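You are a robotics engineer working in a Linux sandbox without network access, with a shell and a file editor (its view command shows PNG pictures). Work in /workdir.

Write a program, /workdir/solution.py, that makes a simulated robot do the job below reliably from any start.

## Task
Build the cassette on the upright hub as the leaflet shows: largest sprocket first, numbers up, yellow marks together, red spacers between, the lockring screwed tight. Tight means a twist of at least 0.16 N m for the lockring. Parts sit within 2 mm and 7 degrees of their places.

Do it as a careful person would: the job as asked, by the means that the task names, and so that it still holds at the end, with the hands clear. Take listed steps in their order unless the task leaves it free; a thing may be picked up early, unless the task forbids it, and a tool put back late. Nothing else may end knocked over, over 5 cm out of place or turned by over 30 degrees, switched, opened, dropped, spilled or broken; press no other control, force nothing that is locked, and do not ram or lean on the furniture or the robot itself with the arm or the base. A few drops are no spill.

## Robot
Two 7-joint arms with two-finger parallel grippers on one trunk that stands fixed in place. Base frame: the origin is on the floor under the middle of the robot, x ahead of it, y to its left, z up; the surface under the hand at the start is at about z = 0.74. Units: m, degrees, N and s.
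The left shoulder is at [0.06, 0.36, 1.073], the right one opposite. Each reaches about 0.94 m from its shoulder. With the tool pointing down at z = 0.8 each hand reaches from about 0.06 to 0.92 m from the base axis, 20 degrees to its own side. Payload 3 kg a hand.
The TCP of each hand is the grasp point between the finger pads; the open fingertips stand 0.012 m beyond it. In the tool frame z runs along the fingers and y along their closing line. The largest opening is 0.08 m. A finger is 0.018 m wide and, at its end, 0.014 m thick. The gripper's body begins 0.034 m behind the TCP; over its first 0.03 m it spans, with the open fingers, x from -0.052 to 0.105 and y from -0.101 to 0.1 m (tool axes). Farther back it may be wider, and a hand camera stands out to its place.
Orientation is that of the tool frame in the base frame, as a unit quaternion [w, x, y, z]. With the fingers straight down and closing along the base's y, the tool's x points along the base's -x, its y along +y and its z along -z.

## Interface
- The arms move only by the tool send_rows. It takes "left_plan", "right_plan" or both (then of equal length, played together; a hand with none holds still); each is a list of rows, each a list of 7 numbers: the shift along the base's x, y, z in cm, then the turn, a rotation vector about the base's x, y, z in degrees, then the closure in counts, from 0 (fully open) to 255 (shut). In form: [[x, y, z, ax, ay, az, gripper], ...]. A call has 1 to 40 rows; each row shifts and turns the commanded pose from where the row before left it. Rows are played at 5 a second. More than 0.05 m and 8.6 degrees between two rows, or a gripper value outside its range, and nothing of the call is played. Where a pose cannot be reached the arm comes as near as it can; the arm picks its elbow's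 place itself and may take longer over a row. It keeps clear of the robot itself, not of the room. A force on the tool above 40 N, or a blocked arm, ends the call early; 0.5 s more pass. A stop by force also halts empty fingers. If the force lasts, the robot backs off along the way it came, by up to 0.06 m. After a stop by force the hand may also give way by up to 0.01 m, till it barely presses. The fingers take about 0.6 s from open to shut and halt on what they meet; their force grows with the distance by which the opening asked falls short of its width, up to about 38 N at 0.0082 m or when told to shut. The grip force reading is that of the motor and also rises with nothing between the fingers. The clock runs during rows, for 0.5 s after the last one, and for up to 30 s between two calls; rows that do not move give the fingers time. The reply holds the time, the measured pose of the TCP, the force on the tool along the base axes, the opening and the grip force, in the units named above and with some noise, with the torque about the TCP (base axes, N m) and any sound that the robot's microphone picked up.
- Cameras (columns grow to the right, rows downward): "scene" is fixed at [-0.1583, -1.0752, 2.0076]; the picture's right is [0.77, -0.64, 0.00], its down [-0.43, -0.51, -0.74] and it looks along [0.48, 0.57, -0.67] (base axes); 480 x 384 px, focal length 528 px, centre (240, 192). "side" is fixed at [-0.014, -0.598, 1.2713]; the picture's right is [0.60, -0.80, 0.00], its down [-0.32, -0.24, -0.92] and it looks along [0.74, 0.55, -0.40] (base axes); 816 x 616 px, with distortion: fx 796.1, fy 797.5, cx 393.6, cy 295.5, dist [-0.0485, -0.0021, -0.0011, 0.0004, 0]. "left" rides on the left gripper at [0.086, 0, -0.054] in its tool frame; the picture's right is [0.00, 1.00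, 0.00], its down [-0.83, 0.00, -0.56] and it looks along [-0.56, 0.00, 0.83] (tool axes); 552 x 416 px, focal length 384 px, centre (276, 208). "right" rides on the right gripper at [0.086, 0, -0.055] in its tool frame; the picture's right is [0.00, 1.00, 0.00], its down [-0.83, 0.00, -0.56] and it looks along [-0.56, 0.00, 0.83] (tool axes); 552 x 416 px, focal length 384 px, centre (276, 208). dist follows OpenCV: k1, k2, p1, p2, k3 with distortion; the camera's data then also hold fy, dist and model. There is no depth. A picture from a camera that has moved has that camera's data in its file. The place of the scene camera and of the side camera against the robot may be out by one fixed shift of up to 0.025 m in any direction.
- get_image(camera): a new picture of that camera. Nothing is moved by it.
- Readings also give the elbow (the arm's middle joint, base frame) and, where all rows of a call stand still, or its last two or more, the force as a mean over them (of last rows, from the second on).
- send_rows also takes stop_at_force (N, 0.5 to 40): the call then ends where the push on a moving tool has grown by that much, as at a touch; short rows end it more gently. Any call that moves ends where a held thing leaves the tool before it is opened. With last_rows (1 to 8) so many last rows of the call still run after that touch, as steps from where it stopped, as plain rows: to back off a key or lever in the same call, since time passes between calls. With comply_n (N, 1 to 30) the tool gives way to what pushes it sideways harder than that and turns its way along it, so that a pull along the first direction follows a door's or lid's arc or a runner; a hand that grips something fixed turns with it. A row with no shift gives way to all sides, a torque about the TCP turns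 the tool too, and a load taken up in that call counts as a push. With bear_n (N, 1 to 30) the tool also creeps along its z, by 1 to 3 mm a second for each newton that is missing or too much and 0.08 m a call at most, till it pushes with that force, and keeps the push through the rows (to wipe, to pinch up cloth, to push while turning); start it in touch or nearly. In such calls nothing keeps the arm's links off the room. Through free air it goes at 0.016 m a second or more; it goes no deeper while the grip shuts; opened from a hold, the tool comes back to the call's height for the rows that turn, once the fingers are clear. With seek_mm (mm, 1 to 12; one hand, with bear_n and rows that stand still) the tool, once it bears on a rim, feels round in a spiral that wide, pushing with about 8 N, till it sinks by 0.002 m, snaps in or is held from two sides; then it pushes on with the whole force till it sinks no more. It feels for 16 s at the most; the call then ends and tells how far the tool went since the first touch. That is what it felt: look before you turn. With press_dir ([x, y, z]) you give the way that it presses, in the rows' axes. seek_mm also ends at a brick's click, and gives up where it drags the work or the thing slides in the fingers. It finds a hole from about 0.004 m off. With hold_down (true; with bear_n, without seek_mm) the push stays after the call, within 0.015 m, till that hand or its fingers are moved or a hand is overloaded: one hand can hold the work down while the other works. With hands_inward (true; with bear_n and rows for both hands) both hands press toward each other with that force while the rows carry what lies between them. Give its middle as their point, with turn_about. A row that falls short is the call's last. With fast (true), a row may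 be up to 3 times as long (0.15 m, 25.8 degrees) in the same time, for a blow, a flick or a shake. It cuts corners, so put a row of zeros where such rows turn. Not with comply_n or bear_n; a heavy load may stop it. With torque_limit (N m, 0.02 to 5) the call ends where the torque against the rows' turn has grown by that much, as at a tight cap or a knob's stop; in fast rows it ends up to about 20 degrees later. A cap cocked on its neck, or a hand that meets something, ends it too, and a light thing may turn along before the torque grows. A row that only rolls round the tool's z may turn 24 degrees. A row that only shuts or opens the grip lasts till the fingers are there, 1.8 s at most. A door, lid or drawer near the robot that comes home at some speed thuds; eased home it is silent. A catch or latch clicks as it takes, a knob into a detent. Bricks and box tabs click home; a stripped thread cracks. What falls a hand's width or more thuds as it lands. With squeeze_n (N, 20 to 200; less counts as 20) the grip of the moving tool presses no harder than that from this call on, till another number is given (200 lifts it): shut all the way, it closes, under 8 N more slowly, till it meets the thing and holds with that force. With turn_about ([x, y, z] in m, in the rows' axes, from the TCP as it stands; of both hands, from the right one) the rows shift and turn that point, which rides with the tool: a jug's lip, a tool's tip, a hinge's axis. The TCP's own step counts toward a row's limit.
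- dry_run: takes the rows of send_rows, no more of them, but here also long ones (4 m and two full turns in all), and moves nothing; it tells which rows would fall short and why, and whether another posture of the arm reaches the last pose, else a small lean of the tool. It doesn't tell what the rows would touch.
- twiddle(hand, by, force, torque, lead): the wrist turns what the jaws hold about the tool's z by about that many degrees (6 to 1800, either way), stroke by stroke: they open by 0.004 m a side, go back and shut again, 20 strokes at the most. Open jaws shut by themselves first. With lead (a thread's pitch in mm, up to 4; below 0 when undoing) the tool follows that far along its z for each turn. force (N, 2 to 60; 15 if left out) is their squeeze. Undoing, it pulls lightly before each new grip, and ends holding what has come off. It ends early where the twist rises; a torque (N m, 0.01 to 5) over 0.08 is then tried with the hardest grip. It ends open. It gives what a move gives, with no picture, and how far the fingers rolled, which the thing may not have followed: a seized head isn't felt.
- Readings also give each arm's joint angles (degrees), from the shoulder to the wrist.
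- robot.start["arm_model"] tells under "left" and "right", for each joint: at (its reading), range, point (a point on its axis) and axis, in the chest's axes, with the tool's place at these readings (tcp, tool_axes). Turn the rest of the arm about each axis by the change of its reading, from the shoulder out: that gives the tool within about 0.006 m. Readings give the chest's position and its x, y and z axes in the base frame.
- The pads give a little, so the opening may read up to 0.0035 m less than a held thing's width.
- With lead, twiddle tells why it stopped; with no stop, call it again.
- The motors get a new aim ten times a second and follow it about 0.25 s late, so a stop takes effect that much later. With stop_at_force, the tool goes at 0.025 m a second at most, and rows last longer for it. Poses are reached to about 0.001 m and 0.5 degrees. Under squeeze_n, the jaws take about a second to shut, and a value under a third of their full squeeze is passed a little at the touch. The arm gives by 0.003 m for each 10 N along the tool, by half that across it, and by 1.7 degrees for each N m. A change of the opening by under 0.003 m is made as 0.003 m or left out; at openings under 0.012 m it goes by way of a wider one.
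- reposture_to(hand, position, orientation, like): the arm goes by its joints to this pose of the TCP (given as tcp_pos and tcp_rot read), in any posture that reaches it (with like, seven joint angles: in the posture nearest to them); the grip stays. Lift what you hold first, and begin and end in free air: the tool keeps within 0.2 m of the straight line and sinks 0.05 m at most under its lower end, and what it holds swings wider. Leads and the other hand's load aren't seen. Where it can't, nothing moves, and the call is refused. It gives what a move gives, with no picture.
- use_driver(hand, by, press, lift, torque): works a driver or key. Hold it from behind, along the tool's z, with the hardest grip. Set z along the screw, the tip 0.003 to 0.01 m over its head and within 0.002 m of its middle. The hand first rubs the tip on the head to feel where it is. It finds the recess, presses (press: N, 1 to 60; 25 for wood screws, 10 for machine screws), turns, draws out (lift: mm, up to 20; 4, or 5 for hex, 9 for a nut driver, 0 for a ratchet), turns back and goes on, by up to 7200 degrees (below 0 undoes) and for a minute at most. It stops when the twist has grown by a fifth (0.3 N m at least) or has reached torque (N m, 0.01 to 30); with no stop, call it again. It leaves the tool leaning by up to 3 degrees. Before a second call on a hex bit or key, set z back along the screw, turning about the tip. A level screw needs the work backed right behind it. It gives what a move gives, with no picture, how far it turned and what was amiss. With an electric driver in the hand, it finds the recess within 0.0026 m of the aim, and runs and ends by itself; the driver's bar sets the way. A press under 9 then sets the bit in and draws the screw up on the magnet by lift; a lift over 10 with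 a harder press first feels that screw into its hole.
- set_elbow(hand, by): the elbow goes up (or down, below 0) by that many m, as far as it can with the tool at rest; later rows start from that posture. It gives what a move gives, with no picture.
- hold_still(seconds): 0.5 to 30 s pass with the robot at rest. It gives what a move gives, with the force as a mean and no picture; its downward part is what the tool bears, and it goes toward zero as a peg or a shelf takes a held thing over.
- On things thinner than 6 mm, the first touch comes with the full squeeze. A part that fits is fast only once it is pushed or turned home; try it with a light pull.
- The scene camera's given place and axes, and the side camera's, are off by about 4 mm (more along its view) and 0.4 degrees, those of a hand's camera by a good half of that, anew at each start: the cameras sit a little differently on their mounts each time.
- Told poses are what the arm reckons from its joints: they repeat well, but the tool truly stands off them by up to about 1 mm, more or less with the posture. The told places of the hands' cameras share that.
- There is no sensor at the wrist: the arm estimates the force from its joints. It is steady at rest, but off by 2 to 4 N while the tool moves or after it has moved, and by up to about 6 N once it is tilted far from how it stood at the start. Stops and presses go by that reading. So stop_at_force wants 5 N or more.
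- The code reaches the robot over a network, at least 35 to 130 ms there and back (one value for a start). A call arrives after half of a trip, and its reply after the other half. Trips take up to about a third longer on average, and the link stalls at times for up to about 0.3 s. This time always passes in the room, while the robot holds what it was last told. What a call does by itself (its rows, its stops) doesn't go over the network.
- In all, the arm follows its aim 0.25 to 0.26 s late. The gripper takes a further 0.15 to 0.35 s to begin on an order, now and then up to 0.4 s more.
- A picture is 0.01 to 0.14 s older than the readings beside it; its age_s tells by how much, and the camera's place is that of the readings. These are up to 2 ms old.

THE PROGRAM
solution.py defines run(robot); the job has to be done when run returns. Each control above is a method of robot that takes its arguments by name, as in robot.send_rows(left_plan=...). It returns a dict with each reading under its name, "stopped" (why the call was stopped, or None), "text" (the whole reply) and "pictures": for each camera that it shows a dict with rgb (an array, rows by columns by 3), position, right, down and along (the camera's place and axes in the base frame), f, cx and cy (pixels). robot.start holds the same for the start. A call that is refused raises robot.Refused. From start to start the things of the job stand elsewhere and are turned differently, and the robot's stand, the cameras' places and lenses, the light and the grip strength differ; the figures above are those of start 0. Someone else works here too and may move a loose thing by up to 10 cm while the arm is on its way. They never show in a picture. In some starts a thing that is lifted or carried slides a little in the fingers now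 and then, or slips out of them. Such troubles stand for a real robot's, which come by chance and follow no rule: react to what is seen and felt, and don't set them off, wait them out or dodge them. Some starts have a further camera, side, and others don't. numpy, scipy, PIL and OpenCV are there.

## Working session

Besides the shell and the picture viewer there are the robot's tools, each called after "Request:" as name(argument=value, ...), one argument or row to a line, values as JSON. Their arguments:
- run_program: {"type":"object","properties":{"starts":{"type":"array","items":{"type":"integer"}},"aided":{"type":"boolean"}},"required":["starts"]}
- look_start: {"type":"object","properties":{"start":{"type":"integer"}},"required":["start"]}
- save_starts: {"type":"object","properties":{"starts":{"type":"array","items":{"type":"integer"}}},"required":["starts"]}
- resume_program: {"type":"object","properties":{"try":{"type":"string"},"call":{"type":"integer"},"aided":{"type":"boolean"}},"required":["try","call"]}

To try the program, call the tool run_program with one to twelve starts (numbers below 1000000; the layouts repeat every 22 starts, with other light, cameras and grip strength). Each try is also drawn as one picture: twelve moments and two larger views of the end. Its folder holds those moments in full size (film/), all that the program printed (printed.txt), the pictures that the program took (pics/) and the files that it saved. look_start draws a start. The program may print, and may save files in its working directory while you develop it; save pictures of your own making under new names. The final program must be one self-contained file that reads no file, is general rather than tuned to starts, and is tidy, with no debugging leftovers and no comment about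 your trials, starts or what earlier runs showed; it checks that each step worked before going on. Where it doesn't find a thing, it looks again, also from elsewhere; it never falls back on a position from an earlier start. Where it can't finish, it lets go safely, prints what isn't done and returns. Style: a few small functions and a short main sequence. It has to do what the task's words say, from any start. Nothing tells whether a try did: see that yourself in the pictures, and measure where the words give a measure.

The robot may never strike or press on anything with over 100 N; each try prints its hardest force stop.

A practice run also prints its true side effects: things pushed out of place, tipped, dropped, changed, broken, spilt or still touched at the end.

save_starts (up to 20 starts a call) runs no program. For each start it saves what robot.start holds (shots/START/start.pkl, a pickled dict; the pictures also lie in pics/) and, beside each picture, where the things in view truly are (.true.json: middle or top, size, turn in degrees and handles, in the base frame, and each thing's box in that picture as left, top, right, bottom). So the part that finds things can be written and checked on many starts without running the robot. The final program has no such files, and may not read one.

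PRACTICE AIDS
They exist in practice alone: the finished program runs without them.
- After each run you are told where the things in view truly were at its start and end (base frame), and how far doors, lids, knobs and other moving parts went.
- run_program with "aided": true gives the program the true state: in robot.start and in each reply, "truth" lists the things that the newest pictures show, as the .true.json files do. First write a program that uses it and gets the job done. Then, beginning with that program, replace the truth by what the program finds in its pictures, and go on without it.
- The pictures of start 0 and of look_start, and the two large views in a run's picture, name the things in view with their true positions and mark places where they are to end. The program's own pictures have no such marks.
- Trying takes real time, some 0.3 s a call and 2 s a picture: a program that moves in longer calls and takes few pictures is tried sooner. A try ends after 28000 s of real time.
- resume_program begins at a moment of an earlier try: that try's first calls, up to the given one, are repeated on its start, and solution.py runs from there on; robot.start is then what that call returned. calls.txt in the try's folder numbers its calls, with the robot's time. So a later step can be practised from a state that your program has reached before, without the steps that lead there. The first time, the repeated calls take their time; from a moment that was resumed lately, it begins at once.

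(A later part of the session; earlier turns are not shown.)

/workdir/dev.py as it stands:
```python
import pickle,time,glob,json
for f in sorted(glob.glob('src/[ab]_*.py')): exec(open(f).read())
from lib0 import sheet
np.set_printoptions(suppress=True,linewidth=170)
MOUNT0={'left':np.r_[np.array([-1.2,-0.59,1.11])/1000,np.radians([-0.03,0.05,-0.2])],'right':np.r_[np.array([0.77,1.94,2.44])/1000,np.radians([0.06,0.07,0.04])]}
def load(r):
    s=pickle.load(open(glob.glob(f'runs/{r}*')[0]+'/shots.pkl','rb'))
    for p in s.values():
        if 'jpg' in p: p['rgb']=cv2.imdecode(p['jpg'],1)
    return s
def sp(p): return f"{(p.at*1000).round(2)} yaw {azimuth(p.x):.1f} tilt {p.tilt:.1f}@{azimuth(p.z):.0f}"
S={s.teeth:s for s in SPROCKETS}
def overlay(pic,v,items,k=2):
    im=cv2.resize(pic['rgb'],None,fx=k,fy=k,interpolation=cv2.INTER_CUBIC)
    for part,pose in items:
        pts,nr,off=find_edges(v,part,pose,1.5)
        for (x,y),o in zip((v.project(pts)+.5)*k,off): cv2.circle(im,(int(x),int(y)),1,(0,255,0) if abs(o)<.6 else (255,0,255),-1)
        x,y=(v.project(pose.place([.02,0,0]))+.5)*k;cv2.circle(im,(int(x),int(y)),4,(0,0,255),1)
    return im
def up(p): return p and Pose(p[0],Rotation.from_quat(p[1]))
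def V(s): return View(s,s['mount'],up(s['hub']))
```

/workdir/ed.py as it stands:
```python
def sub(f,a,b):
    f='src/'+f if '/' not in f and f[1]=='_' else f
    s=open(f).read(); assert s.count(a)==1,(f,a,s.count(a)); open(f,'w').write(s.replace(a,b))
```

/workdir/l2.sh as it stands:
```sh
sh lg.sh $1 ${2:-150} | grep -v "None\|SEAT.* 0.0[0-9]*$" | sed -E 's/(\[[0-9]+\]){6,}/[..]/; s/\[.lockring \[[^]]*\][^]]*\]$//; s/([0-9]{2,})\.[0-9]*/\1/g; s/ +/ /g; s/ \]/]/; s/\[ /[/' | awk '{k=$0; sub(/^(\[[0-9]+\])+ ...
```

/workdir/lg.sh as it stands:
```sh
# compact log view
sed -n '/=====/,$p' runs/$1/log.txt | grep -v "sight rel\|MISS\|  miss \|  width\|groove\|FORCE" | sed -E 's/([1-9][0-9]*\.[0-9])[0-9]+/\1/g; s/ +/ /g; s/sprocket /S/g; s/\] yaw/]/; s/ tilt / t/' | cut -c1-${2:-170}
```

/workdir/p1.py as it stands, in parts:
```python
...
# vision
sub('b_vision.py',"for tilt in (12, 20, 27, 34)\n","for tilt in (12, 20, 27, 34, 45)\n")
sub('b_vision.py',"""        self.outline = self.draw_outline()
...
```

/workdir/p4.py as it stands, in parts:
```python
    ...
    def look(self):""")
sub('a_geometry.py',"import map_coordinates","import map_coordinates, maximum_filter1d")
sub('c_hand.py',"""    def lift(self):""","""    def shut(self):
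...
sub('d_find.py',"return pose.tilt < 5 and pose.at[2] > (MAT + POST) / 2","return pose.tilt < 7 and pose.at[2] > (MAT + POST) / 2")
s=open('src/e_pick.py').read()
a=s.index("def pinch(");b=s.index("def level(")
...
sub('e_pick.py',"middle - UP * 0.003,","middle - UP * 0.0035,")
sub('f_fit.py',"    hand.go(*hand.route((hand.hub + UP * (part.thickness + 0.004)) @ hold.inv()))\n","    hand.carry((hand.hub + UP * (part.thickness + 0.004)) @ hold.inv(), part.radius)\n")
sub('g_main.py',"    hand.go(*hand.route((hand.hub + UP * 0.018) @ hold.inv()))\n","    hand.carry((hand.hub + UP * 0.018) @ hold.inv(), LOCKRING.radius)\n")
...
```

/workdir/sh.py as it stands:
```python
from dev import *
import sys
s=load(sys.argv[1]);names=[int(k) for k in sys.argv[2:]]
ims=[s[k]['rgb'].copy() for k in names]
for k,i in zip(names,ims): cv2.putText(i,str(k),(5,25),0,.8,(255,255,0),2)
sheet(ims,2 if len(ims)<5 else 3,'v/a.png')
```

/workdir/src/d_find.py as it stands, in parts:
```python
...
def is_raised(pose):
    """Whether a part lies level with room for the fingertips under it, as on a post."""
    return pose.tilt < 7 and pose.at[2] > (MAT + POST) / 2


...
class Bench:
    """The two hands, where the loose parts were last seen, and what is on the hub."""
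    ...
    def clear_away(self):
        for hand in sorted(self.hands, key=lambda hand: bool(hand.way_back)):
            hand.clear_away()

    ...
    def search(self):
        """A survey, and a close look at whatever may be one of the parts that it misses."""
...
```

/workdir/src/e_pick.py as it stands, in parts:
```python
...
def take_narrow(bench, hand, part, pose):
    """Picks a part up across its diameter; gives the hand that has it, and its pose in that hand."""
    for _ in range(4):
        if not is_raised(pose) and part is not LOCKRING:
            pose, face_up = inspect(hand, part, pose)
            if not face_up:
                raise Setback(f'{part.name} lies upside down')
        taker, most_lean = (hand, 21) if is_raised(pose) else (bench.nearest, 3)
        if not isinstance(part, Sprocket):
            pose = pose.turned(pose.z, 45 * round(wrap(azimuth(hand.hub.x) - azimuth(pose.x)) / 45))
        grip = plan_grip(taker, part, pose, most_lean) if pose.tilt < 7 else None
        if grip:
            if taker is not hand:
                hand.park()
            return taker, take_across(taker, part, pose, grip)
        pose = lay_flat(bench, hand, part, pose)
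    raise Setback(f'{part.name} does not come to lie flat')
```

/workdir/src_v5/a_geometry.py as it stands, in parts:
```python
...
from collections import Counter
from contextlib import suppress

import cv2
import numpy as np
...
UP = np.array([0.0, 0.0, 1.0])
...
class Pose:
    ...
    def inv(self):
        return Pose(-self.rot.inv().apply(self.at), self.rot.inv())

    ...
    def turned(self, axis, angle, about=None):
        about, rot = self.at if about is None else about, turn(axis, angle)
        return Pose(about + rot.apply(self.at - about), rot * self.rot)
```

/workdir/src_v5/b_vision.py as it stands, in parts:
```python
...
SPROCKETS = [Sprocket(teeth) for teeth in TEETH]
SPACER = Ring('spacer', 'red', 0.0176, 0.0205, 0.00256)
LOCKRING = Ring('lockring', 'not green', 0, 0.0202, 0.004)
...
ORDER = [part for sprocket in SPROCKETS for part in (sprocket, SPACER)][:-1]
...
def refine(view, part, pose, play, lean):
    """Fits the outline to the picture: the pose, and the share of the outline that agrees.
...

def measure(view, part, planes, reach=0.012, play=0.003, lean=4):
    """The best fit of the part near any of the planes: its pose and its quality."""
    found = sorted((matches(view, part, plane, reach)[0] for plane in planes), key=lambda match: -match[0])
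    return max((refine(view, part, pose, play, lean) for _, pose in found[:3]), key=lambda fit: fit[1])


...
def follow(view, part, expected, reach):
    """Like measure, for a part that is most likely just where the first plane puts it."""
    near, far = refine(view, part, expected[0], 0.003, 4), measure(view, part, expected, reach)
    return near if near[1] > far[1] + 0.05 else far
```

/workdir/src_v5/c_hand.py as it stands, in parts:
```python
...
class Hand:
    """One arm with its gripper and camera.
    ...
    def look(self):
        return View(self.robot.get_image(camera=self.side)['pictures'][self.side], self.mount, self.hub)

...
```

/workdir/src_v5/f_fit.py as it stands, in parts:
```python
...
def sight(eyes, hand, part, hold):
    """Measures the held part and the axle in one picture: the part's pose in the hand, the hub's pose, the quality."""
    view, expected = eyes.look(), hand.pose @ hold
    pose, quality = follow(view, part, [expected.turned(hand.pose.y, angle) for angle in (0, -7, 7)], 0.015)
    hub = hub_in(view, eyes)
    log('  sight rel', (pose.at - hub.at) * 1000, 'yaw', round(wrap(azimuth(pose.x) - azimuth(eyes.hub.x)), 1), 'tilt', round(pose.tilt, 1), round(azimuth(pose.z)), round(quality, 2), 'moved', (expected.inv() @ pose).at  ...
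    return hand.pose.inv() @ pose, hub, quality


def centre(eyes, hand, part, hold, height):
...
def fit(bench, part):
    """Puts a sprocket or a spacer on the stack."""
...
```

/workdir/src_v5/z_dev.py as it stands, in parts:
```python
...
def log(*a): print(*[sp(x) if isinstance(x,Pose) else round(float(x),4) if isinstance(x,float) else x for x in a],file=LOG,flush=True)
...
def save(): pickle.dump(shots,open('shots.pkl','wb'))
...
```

View /workdir/v/a.png

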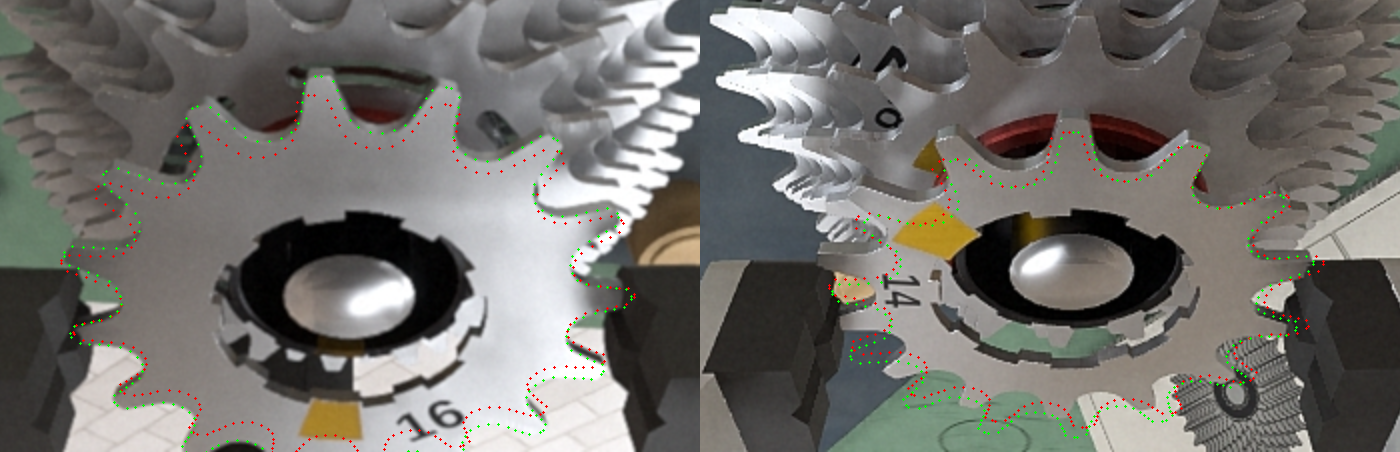

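```bash
cd /workdir; cat > t18.py <<'EOF'
from dev import *
from itertools import product
s=load('042_start22');hub=up(s[115]['hub']);pic=s[115];part=S[14];e=hub+UP*.0056;v=V(pic);T=up(pic['tool'])
t=time.time()
fits=[refine(v,part,e.turned(T.y,a).turned(e.z,b)+T.rot.apply([x,y,0]),.003,4) for a,b,x,y in product((-16,-8,0,8,16),(-6,0,6),(-.003,0,.003),(-.002,0,.002))]
print(time.time()-t)
for p,q in sorted(fits,key=lambda f:-f[1])[:12]: print(sp(hub.inv()@p),round(q,2), sp(T.inv()@p))
print(sp(T.inv()@e))
EOF
python t18.py; grep -n "sprocket 14" -A6 runs/042_start22/log.txt | sed -n '12,40p' | cut -c1-160
```

```text
1.2845146656036377
[ 2.38 -0.34  5.  ] yaw -4.6 tilt 1.1@47 0.81 [ 2.11 -1.2   8.87] yaw -49.5 tilt 176.8@-168
[ 2.32 -0.25  4.93] yaw -4.6 tilt 1.1@48 0.81 [ 2.01 -1.2   8.94] yaw -49.5 tilt 176.8@-168
[ 2.29 -0.2   4.92] yaw -4.6 tilt 1.2@47 0.79 [ 1.95 -1.21  8.95] yaw -49.5 tilt 176.8@-167
[ 2.3  -0.21  4.93] yaw -4.6 tilt 1.2@47 0.79 [ 1.96 -1.21  8.95] yaw -49.5 tilt 176.8@-167
[3.59 0.23 4.97] yaw -1.9 tilt 2.8@38 0.51 [ 2.35 -2.51  8.88] yaw -52.2 tilt 176.2@-142
[ 2.66 -0.29  6.46] yaw -4.0 tilt 4.4@95 0.4 [ 2.15 -1.44  7.4 ] yaw -50.2 tilt 173.1@-165
[2.02 1.22 5.9 ] yaw -3.2 tilt 2.9@138 0.39 [ 0.59 -1.81  8.04] yaw -51.0 tilt 174.2@170
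[1.96 0.54 6.29] yaw -4.0 tilt 5.0@102 0.39 [ 1.09 -1.36  7.63] yaw -50.2 tilt 172.4@-168
[-0.47 -0.68  6.55] yaw -9.1 tilt 5.6@134 0.34 [0.63 1.32 7.42] yaw -45.2 tilt 171.5@172
[-0.34  0.73  5.21] yaw -7.7 tilt 4.1@133 0.34 [-0.36  0.38  8.8 ] yaw -46.5 tilt 173.0@172
[-0.49 -1.81  7.71] yaw -10.9 tilt 7.2@135 0.33 [1.48 2.01 6.22] yaw -43.4 tilt 169.9@171
[-2.74  3.29  5.91] yaw 7.3 tilt 16.5@-49 0.3 [-3.88  0.83  8.28] yaw -61.1 tilt 166.4@-4
[0.41 0.54 8.37] yaw -54.2 tilt 177.1@171
166-  miss [-0.53  0.02  0.21]
167-  gripped 0.0609
168-[115]  sight rel [1.06 5.35 8.39] yaw 10.7 tilt 4.9 -35 0.28 moved [-0.85 -5.6   3.14]
169:SETBACK sprocket 14 is not in the hand
170-[116][117][118][119][120][121][122][123]survey missing [] ['lockring [629.55 -35.91 748.46] yaw -0.0 tilt 1.8@-116']
171:[124]SEAT sprocket 14 [-1.99  0.46  6.39] yaw -11.6 tilt 13.8 170 0.42
172:===== sprocket 14 [703.89 138.33 777.48] yaw 139.6 tilt 0.6@53
173:grip sprocket 14 side 126 lean -3.0
174:[125]take sprocket 14 [703.78 138.74 777.08] yaw 139.7 tilt 0.4@-168 1.0
175-  miss [-0.51 -0.93 -0.46]
176-  gripped 0.0612
177-[126]  sight rel [-0.1  -1.04  5.05] yaw 0.2 tilt 0.2 32 0.85 moved [ 0.34  1.3  -0.9 ]
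178-[127]  sight rel [-0.36 -0.02  0.99] yaw 0.2 tilt 0.1 59 0.85 moved [ 0.36 -0.2   0.47]
179-  reached [-0.21 -0.01 -5.31] yaw 0.2 tilt 0.4@6 release -0.0059
180:[128]SEAT sprocket 14 [ 0.08 -0.28  0.48] yaw 0.4 tilt 0.3 -97 0.92
181-===== spacer [ 594.47 -399.9   779.08] yaw 0.0 tilt 1.8@164
182-grip spacer side 0 lean 0.0
183-[129]take spacer [ 593.86 -400.36  777.77] yaw -180.0 tilt 1.0@179 0.75
184-  miss [0.24 0.26 0.13]
185-  gripped 0.0405
186-[130]  sight rel [-1.32  0.51  5.77] yaw -0.2 tilt 0.5 31 0.62 moved [ 0.    0.22 -0.77]
```

```bash
cd /workdir; for s in 22 23 24 25 26 27 28 29; do echo -n "$s: "; grep -A12 "===== spacer" runs/042_start$s/log.txt | grep "gripped" | awk '{printf "%s ", $2*1000}'; echo; grep calibrate runs/042_start$s/log.txt | sed -E 's/(\[[0-9]+\])+//' | cut -c1-130; done; grep -A12 "===== spacer" runs/042_start26/log.txt | head -32 | cut -c1-150
```

```text
22: 40.5 40.5 40.5 40.5 40.5 40.5 40.5 40.5 
calibrate left 8 [-2.17 -0.63 -0.28] [0.11 0.28 0.68] [0.27 0.92] [713.13 248.81 776.84]
calibrate right 9 [0.67 2.57 2.14] [-0.21  0.06 -0.11] [0.19 0.6 ] [ 691.77 -358.47  775.88]
23: 40.3 40.3 40.3 40.3 40.3 40.3 40.3 40.3 
calibrate left 8 [-1.51 -1.77 -2.67] [-0.23  0.13 -0.07] [0.31 0.86] [745.8  385.67 776.86]
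calibrate right 8 [0.73 0.3  5.98] [ 0.3   0.04 -0.21] [0.25 0.67] [ 732.21 -143.29  775.9 ]
24: 40.3 40.3 40.3 40.3 40.3 40.3 40.3 40.3 
calibrate left 8 [ 0.29 -0.18 -2.4 ] [ 0.03 -0.03  0.42] [0.14 0.4 ] [739.82 233.63 777.08]
calibrate right 9 [-0.68 -0.15 -2.87] [-0.02  0.18 -0.24] [0.19 0.57] [ 702.13 -336.18  775.56]
25: 40.3 40.3 40.3 40.3 39.3 40.3 40.3 40.3 
calibrate left 9 [ 2.96 -2.99 -4.55] [-0.12  0.03 -0.3 ] [0.22 0.68] [709.84 363.89 776.36]
calibrate right 8 [ 0.36  0.7  -4.82] [ 0.09 -0.04 -0.1 ] [0.15 0.43] [ 717.83 -247.86  775.69]
26: 39.8 40.3 40.3 40.3 40.3 40.3 40.3 40.3 
calibrate left 8 [-0.44 -0.27  1.65] [-0.12 -0.03  0.12] [0.14 0.41] [699.77 191.99 776.82]
calibrate right 9 [-0.04 -3.14  5.34] [ 0.11  0.25 -0.56] [0.19 0.51] [ 714.84 -397.59  777.16]
27: 40.5 40.5 40.5 40.3 40.5 40.5 40.3 40.3 
calibrate left 9 [-0.2   0.82 -0.11] [ 0.17 -0.06  0.05] [0.23 0.73] [716.56 334.42 776.79]
calibrate right 8 [ 0.78 -0.25 -1.1 ] [ 0.07 -0.17  0.08] [0.21 0.59] [ 714.19 -203.83  776.14]
28: 40.3 40.3 40.3 40.3 40.3 40.3 40.3 40.3 
calibrate left 9 [ 0.03  0.68 -0.65] [ 0.27 -0.02  0.29] [0.21 0.64] [691.24 296.35 775.98]
calibrate right 8 [1.75 1.82 0.45] [ 0.34  0.18 -0.26] [0.23 0.59] [ 742.77 -363.56  775.86]
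29: 40.3 40.3 40.3 40 40.3 40.3 40.3 40.3 
calibrate left 9 [-0.79 -1.65 -0.54] [0.13 0.43 0.28] [0.26 0.62] [717.3  307.28 776.26]
calibrate right 9 [ 0.38 -0.3   1.9 ] [0.36 0.07 0.24] [0.18 0.64] [ 719.22 -343.68  776.22]
===== spacer [598.54  70.37 779.51] yaw 87.5 tilt 0.5@46
grip spacer side 0 lean 12.0
[48]take spacer [598.27  70.83 778.84] yaw 177.5 tilt 0.9@-164 0.8667
  miss [-0.06  0.61  0.71]
  gripped 0.0398
[49]  sight rel [2.96 1.72 5.7 ] yaw -0.1 tilt 0.3 -11 0.62 moved [-2.6  -1.09 -0.52]
[50]  sight rel [-0.11 -0.46  1.69] yaw -0.2 tilt 0.3 114 0.65 moved [-0.04 -0.06 -0.14]
  reached [ 0.02 -0.01 -4.61] yaw 0.3 tilt 0.1@4 release -0.0277
[51]SEAT spacer [-0.26  0.03 -1.09] yaw 0.0 tilt 3.8 176 0.98
===== sprocket 26 [ 840.66 -391.81  777.38] yaw -178.8 tilt 0.2@-101
[52]inspect sprocket 26 [ 840.1  -392.15  777.87] yaw -178.8 tilt 0.3@-177 1.0 [142.41]
[53]inspect sprocket 26 [ 847.13 -391.86  775.91] yaw -177.7 tilt 24.5@3 0.9968 [108.97]
   right t=410.5 [ 846.4 -392.1  877.1] F[-0.3, 1.1, -0.8] w0.0   stopped in row 5 (right hand): the held thing left the tool
--
===== spacer [599.93 142.82 779.58] yaw 89.0 tilt 0.2@-119
grip spacer side 135 lean -9.0
[76]take spacer [599.86 146.47 778.76] yaw 179.0 tilt 0.3@13 0.7833
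  miss [ 0.33  0.02 -0.52]
  gripped 0.0403
[77]  sight rel [ 1.1  -0.33  5.27] yaw -0.5 tilt 0.2 121 0.67 moved [-1.8   0.39 -1.6 ]
[78]  sight rel [ 0.22 -0.22  0.99] yaw 0.6 tilt 0.3 -46 0.57 moved [ 0.31  0.3  -1.13]
  reached [ 0.26  0.48 -6.  ] yaw -0.0 tilt 0.1@-61 release -0.0232
[79]SEAT spacer [-0.47  0.18 -0.87] yaw -0.0 tilt 1.5 -171 1.0
===== sprocket 24 [ 819.75 -233.47  777.97] yaw 179.5 tilt 0.1@172
[80]inspect sprocket 24 [ 820.56 -233.22  777.61] yaw 179.4 tilt 0.3@-176 1.0 [125.44]
[81]inspect sprocket 24 [ 827.48 -233.16  776.18] yaw -179.8 tilt 26.4@0 0.9898 [85.72]
  width 0.0013
--
===== spacer [601.19 218.28 778.34] yaw -91.0 tilt 1.4@-77
grip spacer side 135 lean -9.0
[88]take spacer [602.32 221.54 778.5 ] yaw 179.1 tilt 0.3@14 0.8667
  miss [ 0.37  0.24 -0.07]
```

```bash
cd /workdir; cat > e1.py <<'EOF'
from ed import sub
sub('a_geometry.py','from contextlib import suppress\n','from contextlib import suppress\nfrom itertools import product\n')
sub('f_fit.py','''    pose, quality = follow(view, part, [expected.turned(hand.pose.y, angle) for angle in (0, -7, 7)], 0.015)
''','''    pose, quality = follow(view, part, [expected.turned(hand.pose.y, angle) for angle in (0, -7, 7)], 0.015)
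    if quality < 0.55:
        slid = [expected.turned(hand.pose.y, pivot).turned(expected.z, twist) + hand.pose.rot.apply([x, y, 0])
                for pivot, twist, x, y in product(range(-16, 17, 8), (-6, 0, 6), (-0.003, 0, 0.003), (-0.002, 0, 0.002))]
        pose, quality = best_fit([(pose, quality)] + [refine(view, part, guess, 0.003, 4) for guess in slid])
''')
sub('b_vision.py','''def measure(view''','''def best_fit(fits):
    return max(fits, key=lambda fit: fit[1])


def measure(view''')
sub('b_vision.py','''max((refine(view, part, pose, play, lean) for _, pose in found[:3]), key=lambda fit: fit[1])''','''best_fit(refine(view, part, pose, play, lean) for _, pose in found[:3])''')
sub('e_pick.py','''        if not is_raised(pose) and part is not LOCKRING:
''','''        if part in SPROCKETS or part is SPACER and not is_raised(pose):
''')
EOF
python e1.py
cat > x11.py <<'EOF'

import random
DROP={'rows':None}
send0=Hand.send
def send(self,rows,**o):
    n=DROP['rows']
    if n is None or not self.way_back or 'stop_at_force' in o or 'bear_n' in o or (len(self.way_back)>1 and not DROP['armed']):
        if n is not None and self.way_back and o.get('squeeze_n')==200: DROP['armed']=True
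        return send0(self,rows,**o)
    if n>=len(rows):
        DROP['rows']-=len(rows);return send0(self,rows,**o)
    DROP['rows']=None;c=255*(1-min(self.width+.014,.08)/.08)
    rows=rows[:n]+[r[:6]+[c] for r in (rows[n:]+[[0]*7]*3)[:3]]
    send0(self,rows,**o);self.aim=self.pose;log('DROP',self.side,self.pose);self.opening=0
    send0(self,self.rows([self.aim]*7,1,8));self.reading=dict(self.reading,stopped='dropped');return False
Hand.send=send
def run(robot):
    random.seed(int(robot.start['left_tcp_pos'][0]*1e4)+SEED)
    b=Bench(robot)
    try:
        persist(b,Bench.prepare)
        for k,part in enumerate(ORDER+[LOCKRING]):
            DROP.update(rows=random.randint(*RANGE[part.is_wide]) if k in WHICH else None,armed=False)
            try:
                if part is LOCKRING:
                    floor=persist(b,press_stack);persist(b,set_lockring);persist(b,tighten,floor)
                else: persist(b,fit,part)
            except Setback as e:
                log('GAVE UP',part.name,e);b.clear_away();b.to_fit[:1]=[];b.in_work=False
        log('END')
    finally: save()
def persist(bench, step, *arguments):
    for _ in range(3):
        try:
            return step(bench, *arguments)
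        except Setback as setback:
            log('SETBACK', setback); [hand.look() for hand in bench.hands]
            bench.clear_away()
            bench.search()
    return step(bench, *arguments)
SEED=3;WHICH=(7,10,11,12,14,15,16,17);RANGE={True:(2,16),False:(4,28)}
EOF
python mk.py x11.py
```

```text
(no output)
```

Request:
run_program(
  starts=[9,10,12],
)

```text
start 9: the program ran to its end; ended at 3835 s after 2280 calls; force stops 0; side effects: none; picture: runs/043_start9/film.png
truly, at the start (base frame, m): cassette sprocket middle [0.833, 0.422, 0.775], turned -69.0 degrees; cassette sprocket middle [0.832, 0.262, 0.775], turned -69.0 degrees; cassette sprocket middle [0.708, 0.45, 0.775], turned -89.0 degrees; cassette sprocket middle [0.707, 0.344, 0.775], turned -105.0 degrees; cassette sprocket middle [0.707, 0.232, 0.775], turned -121.0 degrees; spacer ring middle [0.61, 0.445, 0.775], turned -90.0 degrees; spacer ring middle [0.609, 0.37, 0.775], turned -90.0 degrees; spacer ring middle [0.609, 0.295, 0.775], turned -90.0 degrees; spacer ring middle [0.609, 0.22, 0.775], turned -90.0 degrees; cassette sprocket middle [0.872, -0.198, 0.775], turned -97.0 degrees; cassette sprocket middle [0.875, -0.358, 0.775], turned -95.0 degrees; cassette sprocket middle [0.741, -0.211, 0.775], turned -121.0 degrees; cassette sprocket middle [0.749, -0.351, 0.775], turned -120.0 degrees; spacer ring middle [0.648, -0.17, 0.775], turned -89.0 degrees; spacer ring middle [0.649, -0.245, 0.775], turned -89.0 degrees; spacer ring middle [0.651, -0.32, 0.775], turned -89.0 degrees
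truly, at the end (base frame, m): cassette sprocket middle [0.768, 0.035, 0.865], turned -90.0 degrees; cassette sprocket middle [0.768, 0.035, 0.875], turned -91.0 degrees; cassette sprocket middle [0.708, 0.449, 0.775], turned -92.0 degrees; cassette sprocket middle [0.768, 0.035, 0.881], turned -90.0 degrees; cassette sprocket middle [0.77, 0.03, 0.899], turned -61.0 degrees; spacer ring middle [0.61, 0.445, 0.775], turned -90.0 degrees; spacer ring middle [0.622, 0.369, 0.768], turned -102.0 degrees; spacer ring middle [0.716, 0.121, 0.741], turned -99.0 degrees; spacer ring middle [0.768, 0.035, 0.879], turned -90.0 degrees; cassette sprocket middle [0.768, 0.035, 0.874], turned -91.0 degrees; cassette sprocket middle [0.768, 0.035, 0.869], turned -90.0 degrees; cassette sprocket middle [0.768, 0.035, 0.877], turned -91.0 degrees; cassette sprocket middle [0.768, 0.035, 0.883], turned -90.0 degrees; spacer ring middle [0.66, -0.181, 0.767], turned -120.0 degrees; spacer ring middle [0.768, 0.035, 0.871], turned -92.0 degrees; spacer ring middle [0.814, -0.042, 0.741], turned -127.0 degrees

start 10: the program ran to its end; ended at 3874 s after 2275 calls; force stops 1, the hardest at 40 N; side effects: none; picture: runs/043_start10/film.png
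truly, at the start (base frame, m): cassette sprocket middle [0.859, 0.485, 0.775], turned -71.0 degrees; cassette sprocket middle [0.853, 0.325, 0.775], turned -71.0 degrees; cassette sprocket middle [0.735, 0.517, 0.775], turned -91.0 degrees; cassette sprocket middle [0.731, 0.411, 0.775], turned -107.0 degrees; cassette sprocket middle [0.726, 0.3, 0.775], turned -123.0 degrees; spacer ring middle [0.637, 0.516, 0.775], turned -92.0 degrees; spacer ring middle [0.634, 0.441, 0.775], turned -92.0 degrees; spacer ring middle [0.631, 0.366, 0.775], turned -92.0 degrees; spacer ring middle [0.628, 0.291, 0.775], turned -92.0 degrees; cassette sprocket middle [0.837, -0.139, 0.775], turned -101.0 degrees; cassette sprocket middle [0.828, -0.299, 0.775], turned -100.0 degrees; cassette sprocket middle [0.705, -0.142, 0.775], turned -125.0 degrees; cassette sprocket middle [0.704, -0.282, 0.775], turned -125.0 degrees; spacer ring middle [0.616, -0.094, 0.775], turned -93.0 degrees; spacer ring middle [0.612, -0.169, 0.775], turned -93.0 degrees; spacer ring middle [0.608, -0.244, 0.775], turned -93.0 degrees
truly, at the end (base frame, m): cassette sprocket middle [0.768, 0.085, 0.865], turned -91.0 degrees; cassette sprocket middle [0.768, 0.085, 0.878], turned -90.0 degrees; cassette sprocket middle [0.768, 0.085, 0.889], turned -90.0 degrees; cassette sprocket middle [0.768, 0.085, 0.884], turned -91.0 degrees; cassette sprocket middle [0.768, 0.085, 0.887], turned -90.0 degrees; spacer ring middle [0.637, 0.516, 0.775], turned -92.0 degrees; spacer ring middle [0.634, 0.441, 0.775], turned -92.0 degrees; spacer ring middle [0.631, 0.366, 0.775], turned -92.0 degrees; spacer ring middle [0.768, 0.085, 0.882], turned -91.0 degrees; cassette sprocket middle [0.768, 0.085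, 0.874], turned -90.0 degrees; cassette sprocket middle [0.768, 0.085, 0.869], turned -90.0 degrees; cassette sprocket middle [0.768, 0.085, 0.88], turned -90.0 degrees; cassette sprocket middle [0.768, 0.085, 0.886], turned -90.0 degrees; spacer ring middle [0.768, 0.085, 0.871], turned -89.0 degrees; spacer ring middle [0.768, 0.085, 0.867], turned -91.0 degrees; spacer ring middle [0.768, 0.085, 0.876], turned -89.0 degrees

start 12: the program ran to its end; ended at 3675 s after 1978 calls; force stops 2, the hardest at 40 N; side effects: none; picture: runs/043_start12/film.png
truly, at the start (base frame, m): cassette sprocket middle [0.828, 0.416, 0.775], turned -70.0 degrees; cassette sprocket middle [0.825, 0.256, 0.775], turned -69.0 degrees; cassette sprocket middle [0.703, 0.446, 0.775], turned -90.0 degrees; cassette sprocket middle [0.702, 0.34, 0.775], turned -106.0 degrees; cassette sprocket middle [0.7, 0.228, 0.775], turned -122.0 degrees; spacer ring middle [0.605, 0.442, 0.775], turned -91.0 degrees; spacer ring middle [0.604, 0.367, 0.775], turned -91.0 degrees; spacer ring middle [0.603, 0.292, 0.775], turned -91.0 degrees; spacer ring middle [0.602, 0.217, 0.775], turned -91.0 degrees; cassette sprocket middle [0.868, -0.203, 0.775], turned -100.0 degrees; cassette sprocket middle [0.864, -0.363, 0.775], turned -98.0 degrees; cassette sprocket middle [0.737, -0.209, 0.775], turned -123.0 degrees; cassette sprocket middle [0.739, -0.35, 0.775], turned -123.0 degrees; spacer ring middle [0.646, -0.164, 0.775], turned -92.0 degrees; spacer ring middle [0.644, -0.239, 0.775], turned -92.0 degrees; spacer ring middle [0.642, -0.314, 0.775], turned -92.0 degrees
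truly, at the end (base frame, m): cassette sprocket middle [0.768, 0.035, 0.865], turned -90.0 degrees; cassette sprocket middle [0.768, 0.035, 0.878], turned -90.0 degrees; cassette sprocket middle [0.768, 0.035, 0.886], turned -90.0 degrees; cassette sprocket middle [0.618, 0.059, 0.741], turned 35.0 degrees; cassette sprocket middle [0.652, 0.15, 0.751], turned -142.0 degrees; spacer ring middle [0.605, 0.442, 0.775], turned -91.0 degrees; spacer ring middle [0.604, 0.367, 0.775], turned -91.0 degrees; spacer ring middle [0.768, 0.035, 0.882], turned -93.0 degrees; spacer ring middle [0.602, 0.217, 0.775], turned -91.0 degrees; cassette sprocket middle [0.768, 0.035, 0.874], turned -90.0 degrees; cassette sprocket middle [0.768, 0.035, 0.869], turned -90.0 degrees; cassette sprocket middle [0.768, 0.035, 0.88], turned -90.0 degrees; cassette sprocket middle [0.768, 0.035, 0.884], turned -91.0 degrees; spacer ring middle [0.768, 0.035, 0.871], turned -92.0 degrees; spacer ring middle [0.768, 0.035, 0.876], turned -90.0 degrees; spacer ring middle [0.612, -0.024, 0.741], turned -86.0 degrees
```

```bash
cd /workdir; sh l2.sh 043_start9 130 | sed -n '/===== S22/,$p' | cut -c1-140 | head -150
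```

```text
===== S22 [832 261 776] -158 t0.1@-165
[108]inspect S22 [831 261 776] -158 t0.1@-135 1.0 [55]
 mark off -0.5867 True
 reached [-0.2 0.16 -5.9] 0.2 t0.3@-61 release -0.0104
[113]SEAT S22 [-0.36 0.02 -0.32] 0.3 t0.2 140 0.64
===== spacer [649 -172 777] 47 t0.3@-141
grip spacer side -135 lean -6.0
[114]take spacer [648 -171 777] -177 t0.1@76 0.85
 gripped 0.0403
DROP right [768 33 914] -134 t174@46
SETBACK dropped
[..]survey missing [] ['lockring [745 -72 749] 0.1 t3.6@133', 'spacer [741 -66 742] yaw 115
===== spacer [741 -66 742] 115 t0.2@66
[124]inspect spacer [742 -67 743] -0.0 t1.4@4 1.0 
fallen grip [742 -68 750] -108 t172@72 hits 7 16
 gripped 0.0373 0.041
SETBACK spacer is not between the fingers
[..]survey missing [] ['lockring [606 -58 748] -0.0 t2.1@-116', 'spacer [744 -65 74
===== spacer [744 -65 743] 115 t0.9@75
[134]inspect spacer [744 -64 742] 0.0 t1.2@40 1.0 
fallen grip [745 -64 751] -140 t156@40 hits 0 40
 gripped 0.0373 0.041
SETBACK spacer is not between the fingers
[..]survey missing [] ['lockring [605 -58 748] -0.0 t2.3@-109', 'spacer [749 -63 742
===== spacer [749 -63 742] 116 t0.5@134
[144]inspect spacer [749 -63 743] 0.0 t1.9@-11 1.0 
fallen grip [749 -62 751] -78 t164@102 hits 0 12
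 gripped 0.0 0.041
GAVE UP spacer spacer is not between the fingers
===== S20 [742 -212 775] 149 t0.3@155
[145]inspect S20 [741 -211 775] 149 t0.1@99 1.0 [144]
 mark off -0.2614 True
 reached [0.27 -0.17 -7.3] -0.1 t0.2@125 release -0.0088
[150]SEAT S20 [-0.44 -0.12 -0.36] -0.6 t0.2 -135 0.6
===== spacer [609 218 777] 90 t0.4@-170
grip spacer side 0 lean 0.0
[151]take spacer [608 219 777] -180 t0.7@175 0.7833
 gripped 0.0403
 reached [0.32 0.04 -5.7] -0.1 t0.2@18 release -0.0188
[154]SEAT spacer [-0.36 -0.22 -0.93] -0.3 t1.7 -174 0.89
===== S18 [707 343 776] 165 t0.5@97
[155]inspect S18 [706 343 776] 164 t0.0@-178 1.0 [103]
grip S18 side 6 lean 0.0
[156]take S18 [706 343 776] 165 t0.2@140 1.0
 gripped 0.077
DROP left [706 344 811] -8.9 t179@-94
SETBACK dropped
[..]survey missing [] ['lockring [605 -59 748] -0.0 t2.6@-93', 'spacer [799 -49 741
[165]SEAT S18 [-0.48 -0.58 26] 3.5 t22 160 0.27
===== S18 [706 343 776] 164 t0.4@140
[166]inspect S18 [706 343 776] 164 t0.1@56 1.0 [101]
grip S18 side 6 lean 0.0
[167]take S18 [706 343 776] 164 t0.2@139 1.0
 gripped 0.0773
 reached [0.24 0.04 -4.9] 0.1 t0.4@-20 release -0.0201
[170]SEAT S18 [0.57 -0.13 15] -0.6 t16 0 0.87
 pressed 19
[171]SEAT S18 [-0.39 -0.17 0.45] -0.5 t0.2 -179 0.72
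===== spacer [799 -49 741] 119 t0.3@12
[172]inspect spacer [800 -48 743] -0.0 t1.3@52 1.0 
fallen grip [800 -49 752] -105 t148@74 hits 0 12
 gripped 0.0 0.041
SETBACK spacer is not between the fingers
[..]survey missing [] ['lockring [605 -59 748] -0.0 t2.8@-105', 'spacer [808 -42 743
===== spacer [808 -42 743] 120 t0.4@31
[182]inspect spacer [809 -42 742] -0.0 t1.4@33 1.0 
fallen grip [809 -43 751] -101 t148@78 hits 0 29
 gripped 0.0 0.041
SETBACK spacer is not between the fingers
[..]survey missing [] ['lockring [605 -59 748] -0.0 t2.0@-100', 'spacer [808 -42 744
===== spacer [808 -42 744] 120 t0.7@41
[192]inspect spacer [808 -42 742] -0.0 t1.8@56 1.0 
fallen grip [808 -43 751] -101 t148@78 hits 0 29
 gripped 0.0 0.041
SETBACK spacer is not between the fingers
[..]survey missing [] ['lockring [605 -58 748] -0.0 t2.4@-114', 'spacer [809 -43 745
===== spacer [809 -43 745] 120 t1.0@65
[202]inspect spacer [810 -42 743] -0.0 t3.6@30 1.0 
fallen grip [810 -43 751] -105 t148@75 hits 0 27
 gripped 0.0 0.041
GAVE UP spacer spacer is not between the fingers
===== S16 [751 -351 775] 149 t0.5@62
[203]inspect S16 [750 -351 776] 149 t0.5@151 1.0 [100]
grip S16 side 6 lean 6.0
[204]take S16 [750 -351 775] 149 t0.4@113 1.0
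 gripped 0.069
DROP right [752 -286 820] -18 t174@-18
SETBACK dropped
[..]survey missing [] ['lockring [605 -58 748] -0.0 t2.8@-119', 'spacer [809 -42 743
[213]SEAT S16 [-2.5 1.4 21] 13 t24 132 0.29
===== S16 [751 -352 775] 149 t0.3@97
[214]inspect S16 [750 -351 775] 149 t0.5@157 1.0 [89]
grip S16 side 6 lean 6.0
[215]take S16 [750 -351 775] 149 t0.3@101 1.0
 gripped 0.069
 reached [0.01 -0.06 -3.2] 0.1 t0.2@156 release -0.0182
 right t=1882 [766 34 905] F[0.5, -0.9, 1.6] w0.069 SEEK [0.0001, 0.0, -0.0012] stopped in row 5 (right hand): it sank and
 reached [-0.59 0.07 -4.9] -0.9 t15@180 release -0.0182
 reached [-0.01 -0.15 -6.0] -0.2 t0.3@-59 release -0.0182
[224]SEAT S16 [0.29 -0.28 1.6] -0.4 t0.5 115 0.56
 pressed -0.1808
[225]SEAT S16 [-0.17 -0.21 -0.13] -0.4 t0.8 -15 0.57
===== spacer [809 -42 743] 120 t0.0@2
[226]inspect spacer [810 -42 743] 0.0 t2.8@55 1.0 
fallen grip [810 -43 751] -102 t148@78 hits 0 29
 gripped 0.0 0.041
SETBACK spacer is not between the fingers
[..]survey missing [] ['lockring [606 -58 748] 0.1 t4.0@130', 'spacer [809 -42 744
===== spacer [809 -42 744] 120 t0.6@33
[236]inspect spacer [810 -42 743] 0.0 t1.8@46 1.0 
fallen grip [810 -43 752] -89 t148@91 hits 0 7
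 gripped 0.0 0.041
SETBACK spacer is not between the fingers
[..]survey missing [] ['lockring [605 -59 748] -0.0 t2.2@-107', 'spacer [810 -43 746
===== spacer [810 -43 746] 120 t1.5@84
[246]inspect spacer [811 -42 743] -0.0 t2.8@54 1.0 
fallen grip [810 -43 752] -103 t148@76 hits 0 28
 gripped 0.0007 0.041
SETBACK spacer is not between the fingers
[..]survey missing [] ['lockring [605 -58 748] -0.0 t2.7@-107', 'spacer [814 -42 74
===== spacer [814 -42 743] 121 t0.6@15
[256]inspect spacer [814 -43 742] 0.0 t1.4@54 1.0 
fallen grip [814 -44 751] -103 t148@76 hits 0 38
 gripped 0.0 0.041
GAVE UP spacer spacer is not between the fingers
===== S14 [707 231 776] 148 t0.1@13
[257]inspect S14 [706 231 776] 148 t0.3@153 1.0 [97]
grip S14 side 26 lean 0.0
[258]take S14 [706 231 776] 148 t0.1@159 1.0
 gripped 0.0607
DROP left [768 34 916] 26 t179@122
SETBACK dropped
[..]survey missing ['S14'] 
 suspect S14 [807 -563 764] 2.6 t54@-87
[267]inspect S14 [791 -572 787] 14 t4.0@155 0.0947 [0.]
[269]inspect S14 [835 -573 776] -0.7 t70@86 0.2177 [0.]
[270]inspect S14 [781 -559 752] -9.8 t22@-94 0.1864 [8.7]
[271]SEAT S14 [-2.5 -3.0 11] -0.4 t18 -170 0.27
SETBACK S14 was not found
[..]survey missing ['S14'] 
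 suspect S14 [690 -49 751] -33 t22@-147
[280]inspect S14 [778 -92 763] 19 t43@-59 0.1637 [0.]
[284]SEAT S14 [-2.3 -0.84 14] -6.0 t25 -154 0.29
SETBACK S14 was not found
[..]survey missing ['S14'] ['lockring [605 -58 748] -0.0 t2.4@-100', 'spacer [815 -46
[293]SEAT S14 [-2.9 -0.85 13] -6.4 t26 -153 0.31
GAVE UP S14 S14 was not found
===== spacer [815 -46 745] 121 t2.0@-151
[294]inspect spacer [814 -43 742] -0.0 t1.9@-13 1.0 
fallen grip [814 -43 751] -102 t148@77 hits 0 35
```

```bash
cd /workdir; python sh.py 043_start9 124 172 271 125 126 122
```

```text
(no output)
```

View /workdir/v/a.png

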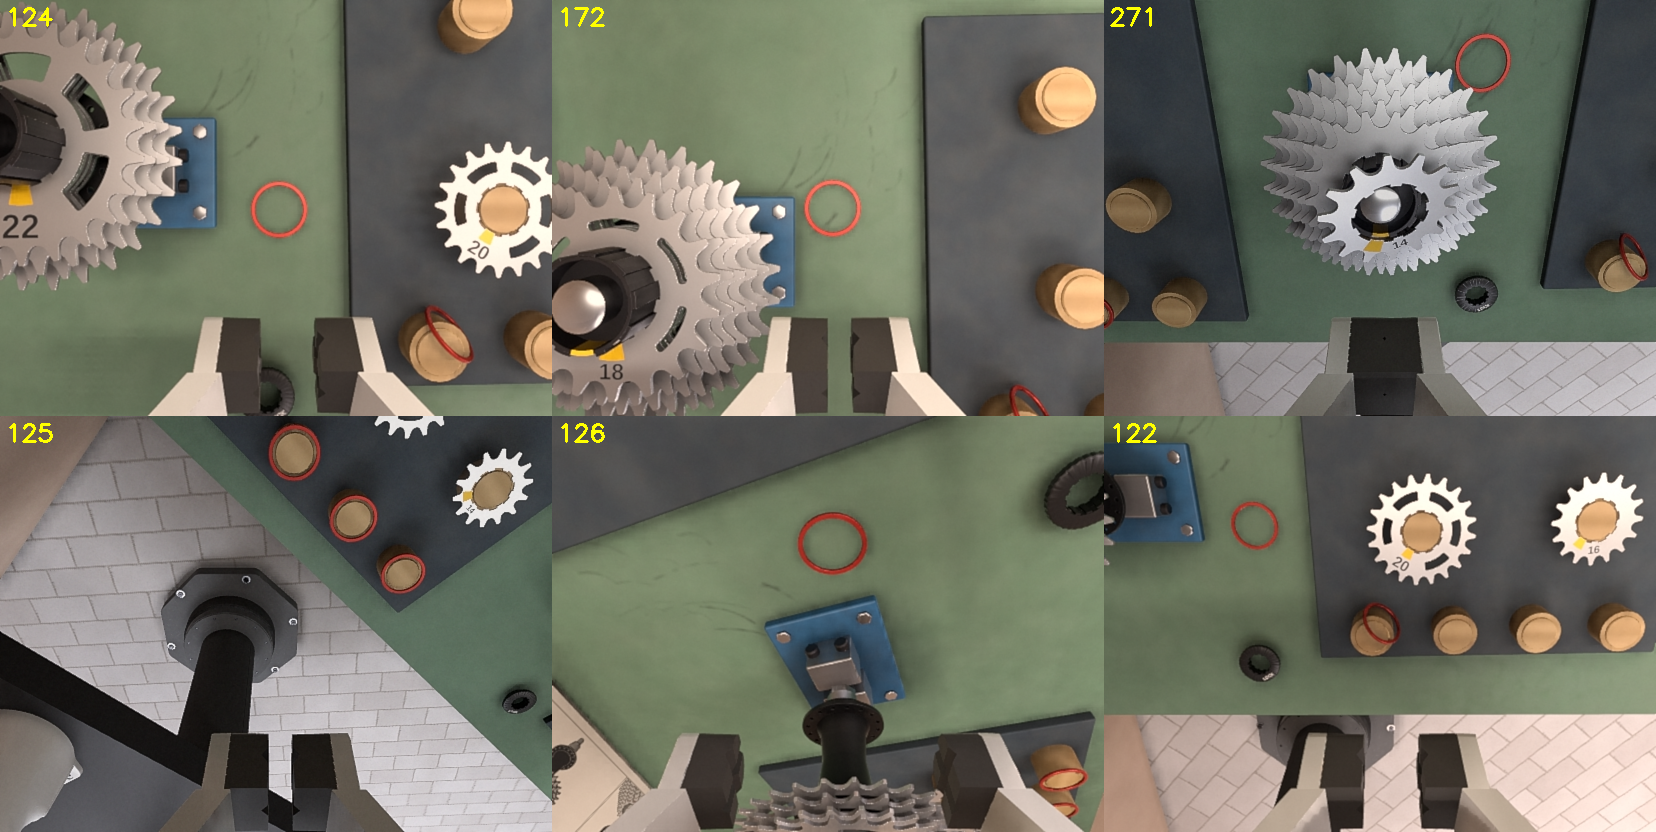

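```bash
cd /workdir; sed -n '/=====/,/===== sprocket 22/p' runs/043_start9/log.txt | sed -E 's/(\[[0-9]+\]){6,}/[..]/; s/ +/ /g' | cut -c1-170 | grep -v "MISS" | tail -60; cat runs/043_start9/printed.txt | head
```

```text
[460] sight rel [-1.29 -1.73 1.15] yaw 0.8 tilt 2.0 -42 0.72 moved [0.12 0. 0.07]
[461] sight rel [0.4 0.24 1.59] yaw 0.4 tilt 0.1 -24 0.74 moved [-0.72 -0.06 0.54]
 left t=3432.8 [767.8 35.9 911.7] F[-0.5, 0.4, 1.8] w0.0531 stopped in row 5 (left hand): FORCE
 left t=3449.9 [765. 35.4 911.6] F[0.4, -1.3, 7.8] w0.0531 SEEK [-0.0032, -0.0006, -0.0001] 
[462] sight rel [-2.52 -0.42 1.52] yaw -1.5 tilt 0.4 15 0.81 moved [0.22 0.25 0.05]
 reached [2.52 0.42 1.52] yaw -1.5 tilt 0.4@-166 release -0.0169
[463] sight rel [-0.44 0.94 1.77] yaw 1.0 tilt 1.0 -7 0.78 moved [-0.05 0.36 0.17]
[464] sight rel [0.21 0.91 1.42] yaw 0.1 tilt 0.5 -34 0.75 moved [ 0.21 -0.06 -0.2 ]
[465] sight rel [0.81 0.08 1.72] yaw 0.3 tilt 0.4 115 0.71 moved [ 0.06 -0.44 0.26]
[466] sight rel [1.02 0.11 1.47] yaw -0.2 tilt 0.2 -37 0.7 moved [ 0.04 0.03 -0.12]
 left t=3457.4 [767.1 35.4 911.7] F[-0.5, 0.5, 0.6] w0.0529 stopped in row 5 (left hand): FORCE
 left t=3474.5 [764.4 36.1 911.5] F[0.6, -2.6, 8.0] w0.0529 SEEK [-0.0033, 0.0006, -0.0001] 
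[467] sight rel [-2.97 0.3 1.3 ] yaw -1.4 tilt 0.1 17 0.83 moved [-0.18 0.37 -0.19]
 reached [ 2.97 -0.31 1.3 ] yaw -1.4 tilt 0.1@-163 release -0.0169
[468] sight rel [-0.15 0.8 1.34] yaw 1.0 tilt 0.8 -27 0.72 moved [ 0.18 0.45 -0.13]
[469] sight rel [0.24 0.5 1.36] yaw 0.0 tilt 0.1 -40 0.69 moved [-0.03 -0.21 -0.06]
 left t=3478.8 [767.8 36.2 911.7] F[-0.1, 0.0, 1.6] w0.0529 stopped in row 5 (left hand): FORCE
 left t=3496.0 [764.7 35.4 911.5] F[1.2, -2.7, 7.9] w0.0529 SEEK [-0.0033, -0.0006, 0.0] 
[470] sight rel [-2.5 -0.34 1.47] yaw -0.7 tilt 0.1 45 0.76 moved [0.16 0.03 0.16]
 reached [2.5 0.34 1.47] yaw -0.7 tilt 0.1@-135 release -0.0169
GAVE UP sprocket 12 sprocket 12 does not go onto the splines
 left t=3524.8 [767.8 34.5 913.9] F[-0.5, 1.3, 0.9] w0.0421 stopped in row 12 (left hand): FORCE
 pressed 17.6192
===== lockring [605.92 -58.97 748.4 ] yaw -0.0 tilt 2.6@-108
grip lockring side -45 lean 0.0
[471]take lockring [604.71 -54.93 748.4 ] yaw 179.9 tilt 3.7@139 0.8167
 miss [ 0.09 0.43 -0.7 ]
 gripped 0.0389
DROP left [767.4 35.4 923.1] yaw -44.6 tilt 179.8@23
SETBACK dropped
[..]survey missing ['lockring'] []
 suspect lockring [721.35 124.33 764.24] yaw -2.4 tilt 24.1@32
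[480]inspect lockring [716.53 120.27 753.33] yaw 0.1 tilt 4.4@-66 1.0 
[481]SEAT lockring [ 1.18 -2.36 21.36] yaw -0.8 tilt 0.9 -50 0.85
[482]SEAT lockring [ 0.93 -2.3 21.19] yaw 1.2 tilt 0.7 17 0.87
TW 0.0212 [ 0.63 -0.45 21.4 ] the jaws are shut, and hold nothing
[483]SEAT lockring [ 0.94 -2.69 20.68] yaw 0.1 tilt 0.6 31 0.87
SETBACK the lockring is not tight
[..]survey missing ['lockring'] []
 suspect lockring [721.85 124.82 764.95] yaw -4.2 tilt 31.1@38
[492]inspect lockring [716.39 120.58 752.71] yaw 0.0 tilt 1.8@-26 1.0 
[493]SEAT lockring [ 0.9 -2.7 20.84] yaw -0.1 tilt 0.6 -81 0.83
TW 0.0208 [ 0.63 0.15 20.8 ] the jaws are shut, and hold nothing
[494]SEAT lockring [ 0.7 -2.75 20.85] yaw 0.2 tilt 0.2 -58 0.82
SETBACK the lockring is not tight
[..]survey missing ['lockring'] []
 suspect lockring [722.07 124.9 765.23] yaw -4.6 tilt 31.8@38
[503]inspect lockring [716.66 120.91 752.95] yaw -0.0 tilt 1.1@72 1.0 
[504]SEAT lockring [ 0.89 -2.54 20.86] yaw 0.1 tilt 0.6 102 0.85
TW 0.0209 [ 0.13 -0.25 20.4 ] the jaws are shut, and hold nothing
[505]SEAT lockring [ 0.9 -2.58 20.9 ] yaw -0.1 tilt 0.3 131 0.87
SETBACK the lockring is not tight
[..]survey missing ['lockring'] []
 suspect lockring [722.17 125.01 766.07] yaw -4.9 tilt 32.4@41
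[514]inspect lockring [716.57 120.51 753.43] yaw -0.0 tilt 2.3@-38 1.0 
[515]SEAT lockring [ 0.85 -2.57 20.74] yaw 0.1 tilt 0.4 59 0.85
TW 0.0207 [ 0.23 -0.05 21.2 ] the jaws are shut, and hold nothing
[516]SEAT lockring [ 0.79 -2.55 21.23] yaw 0.1 tilt 0.7 157 0.83
GAVE UP lockring the lockring is not tight
END
```

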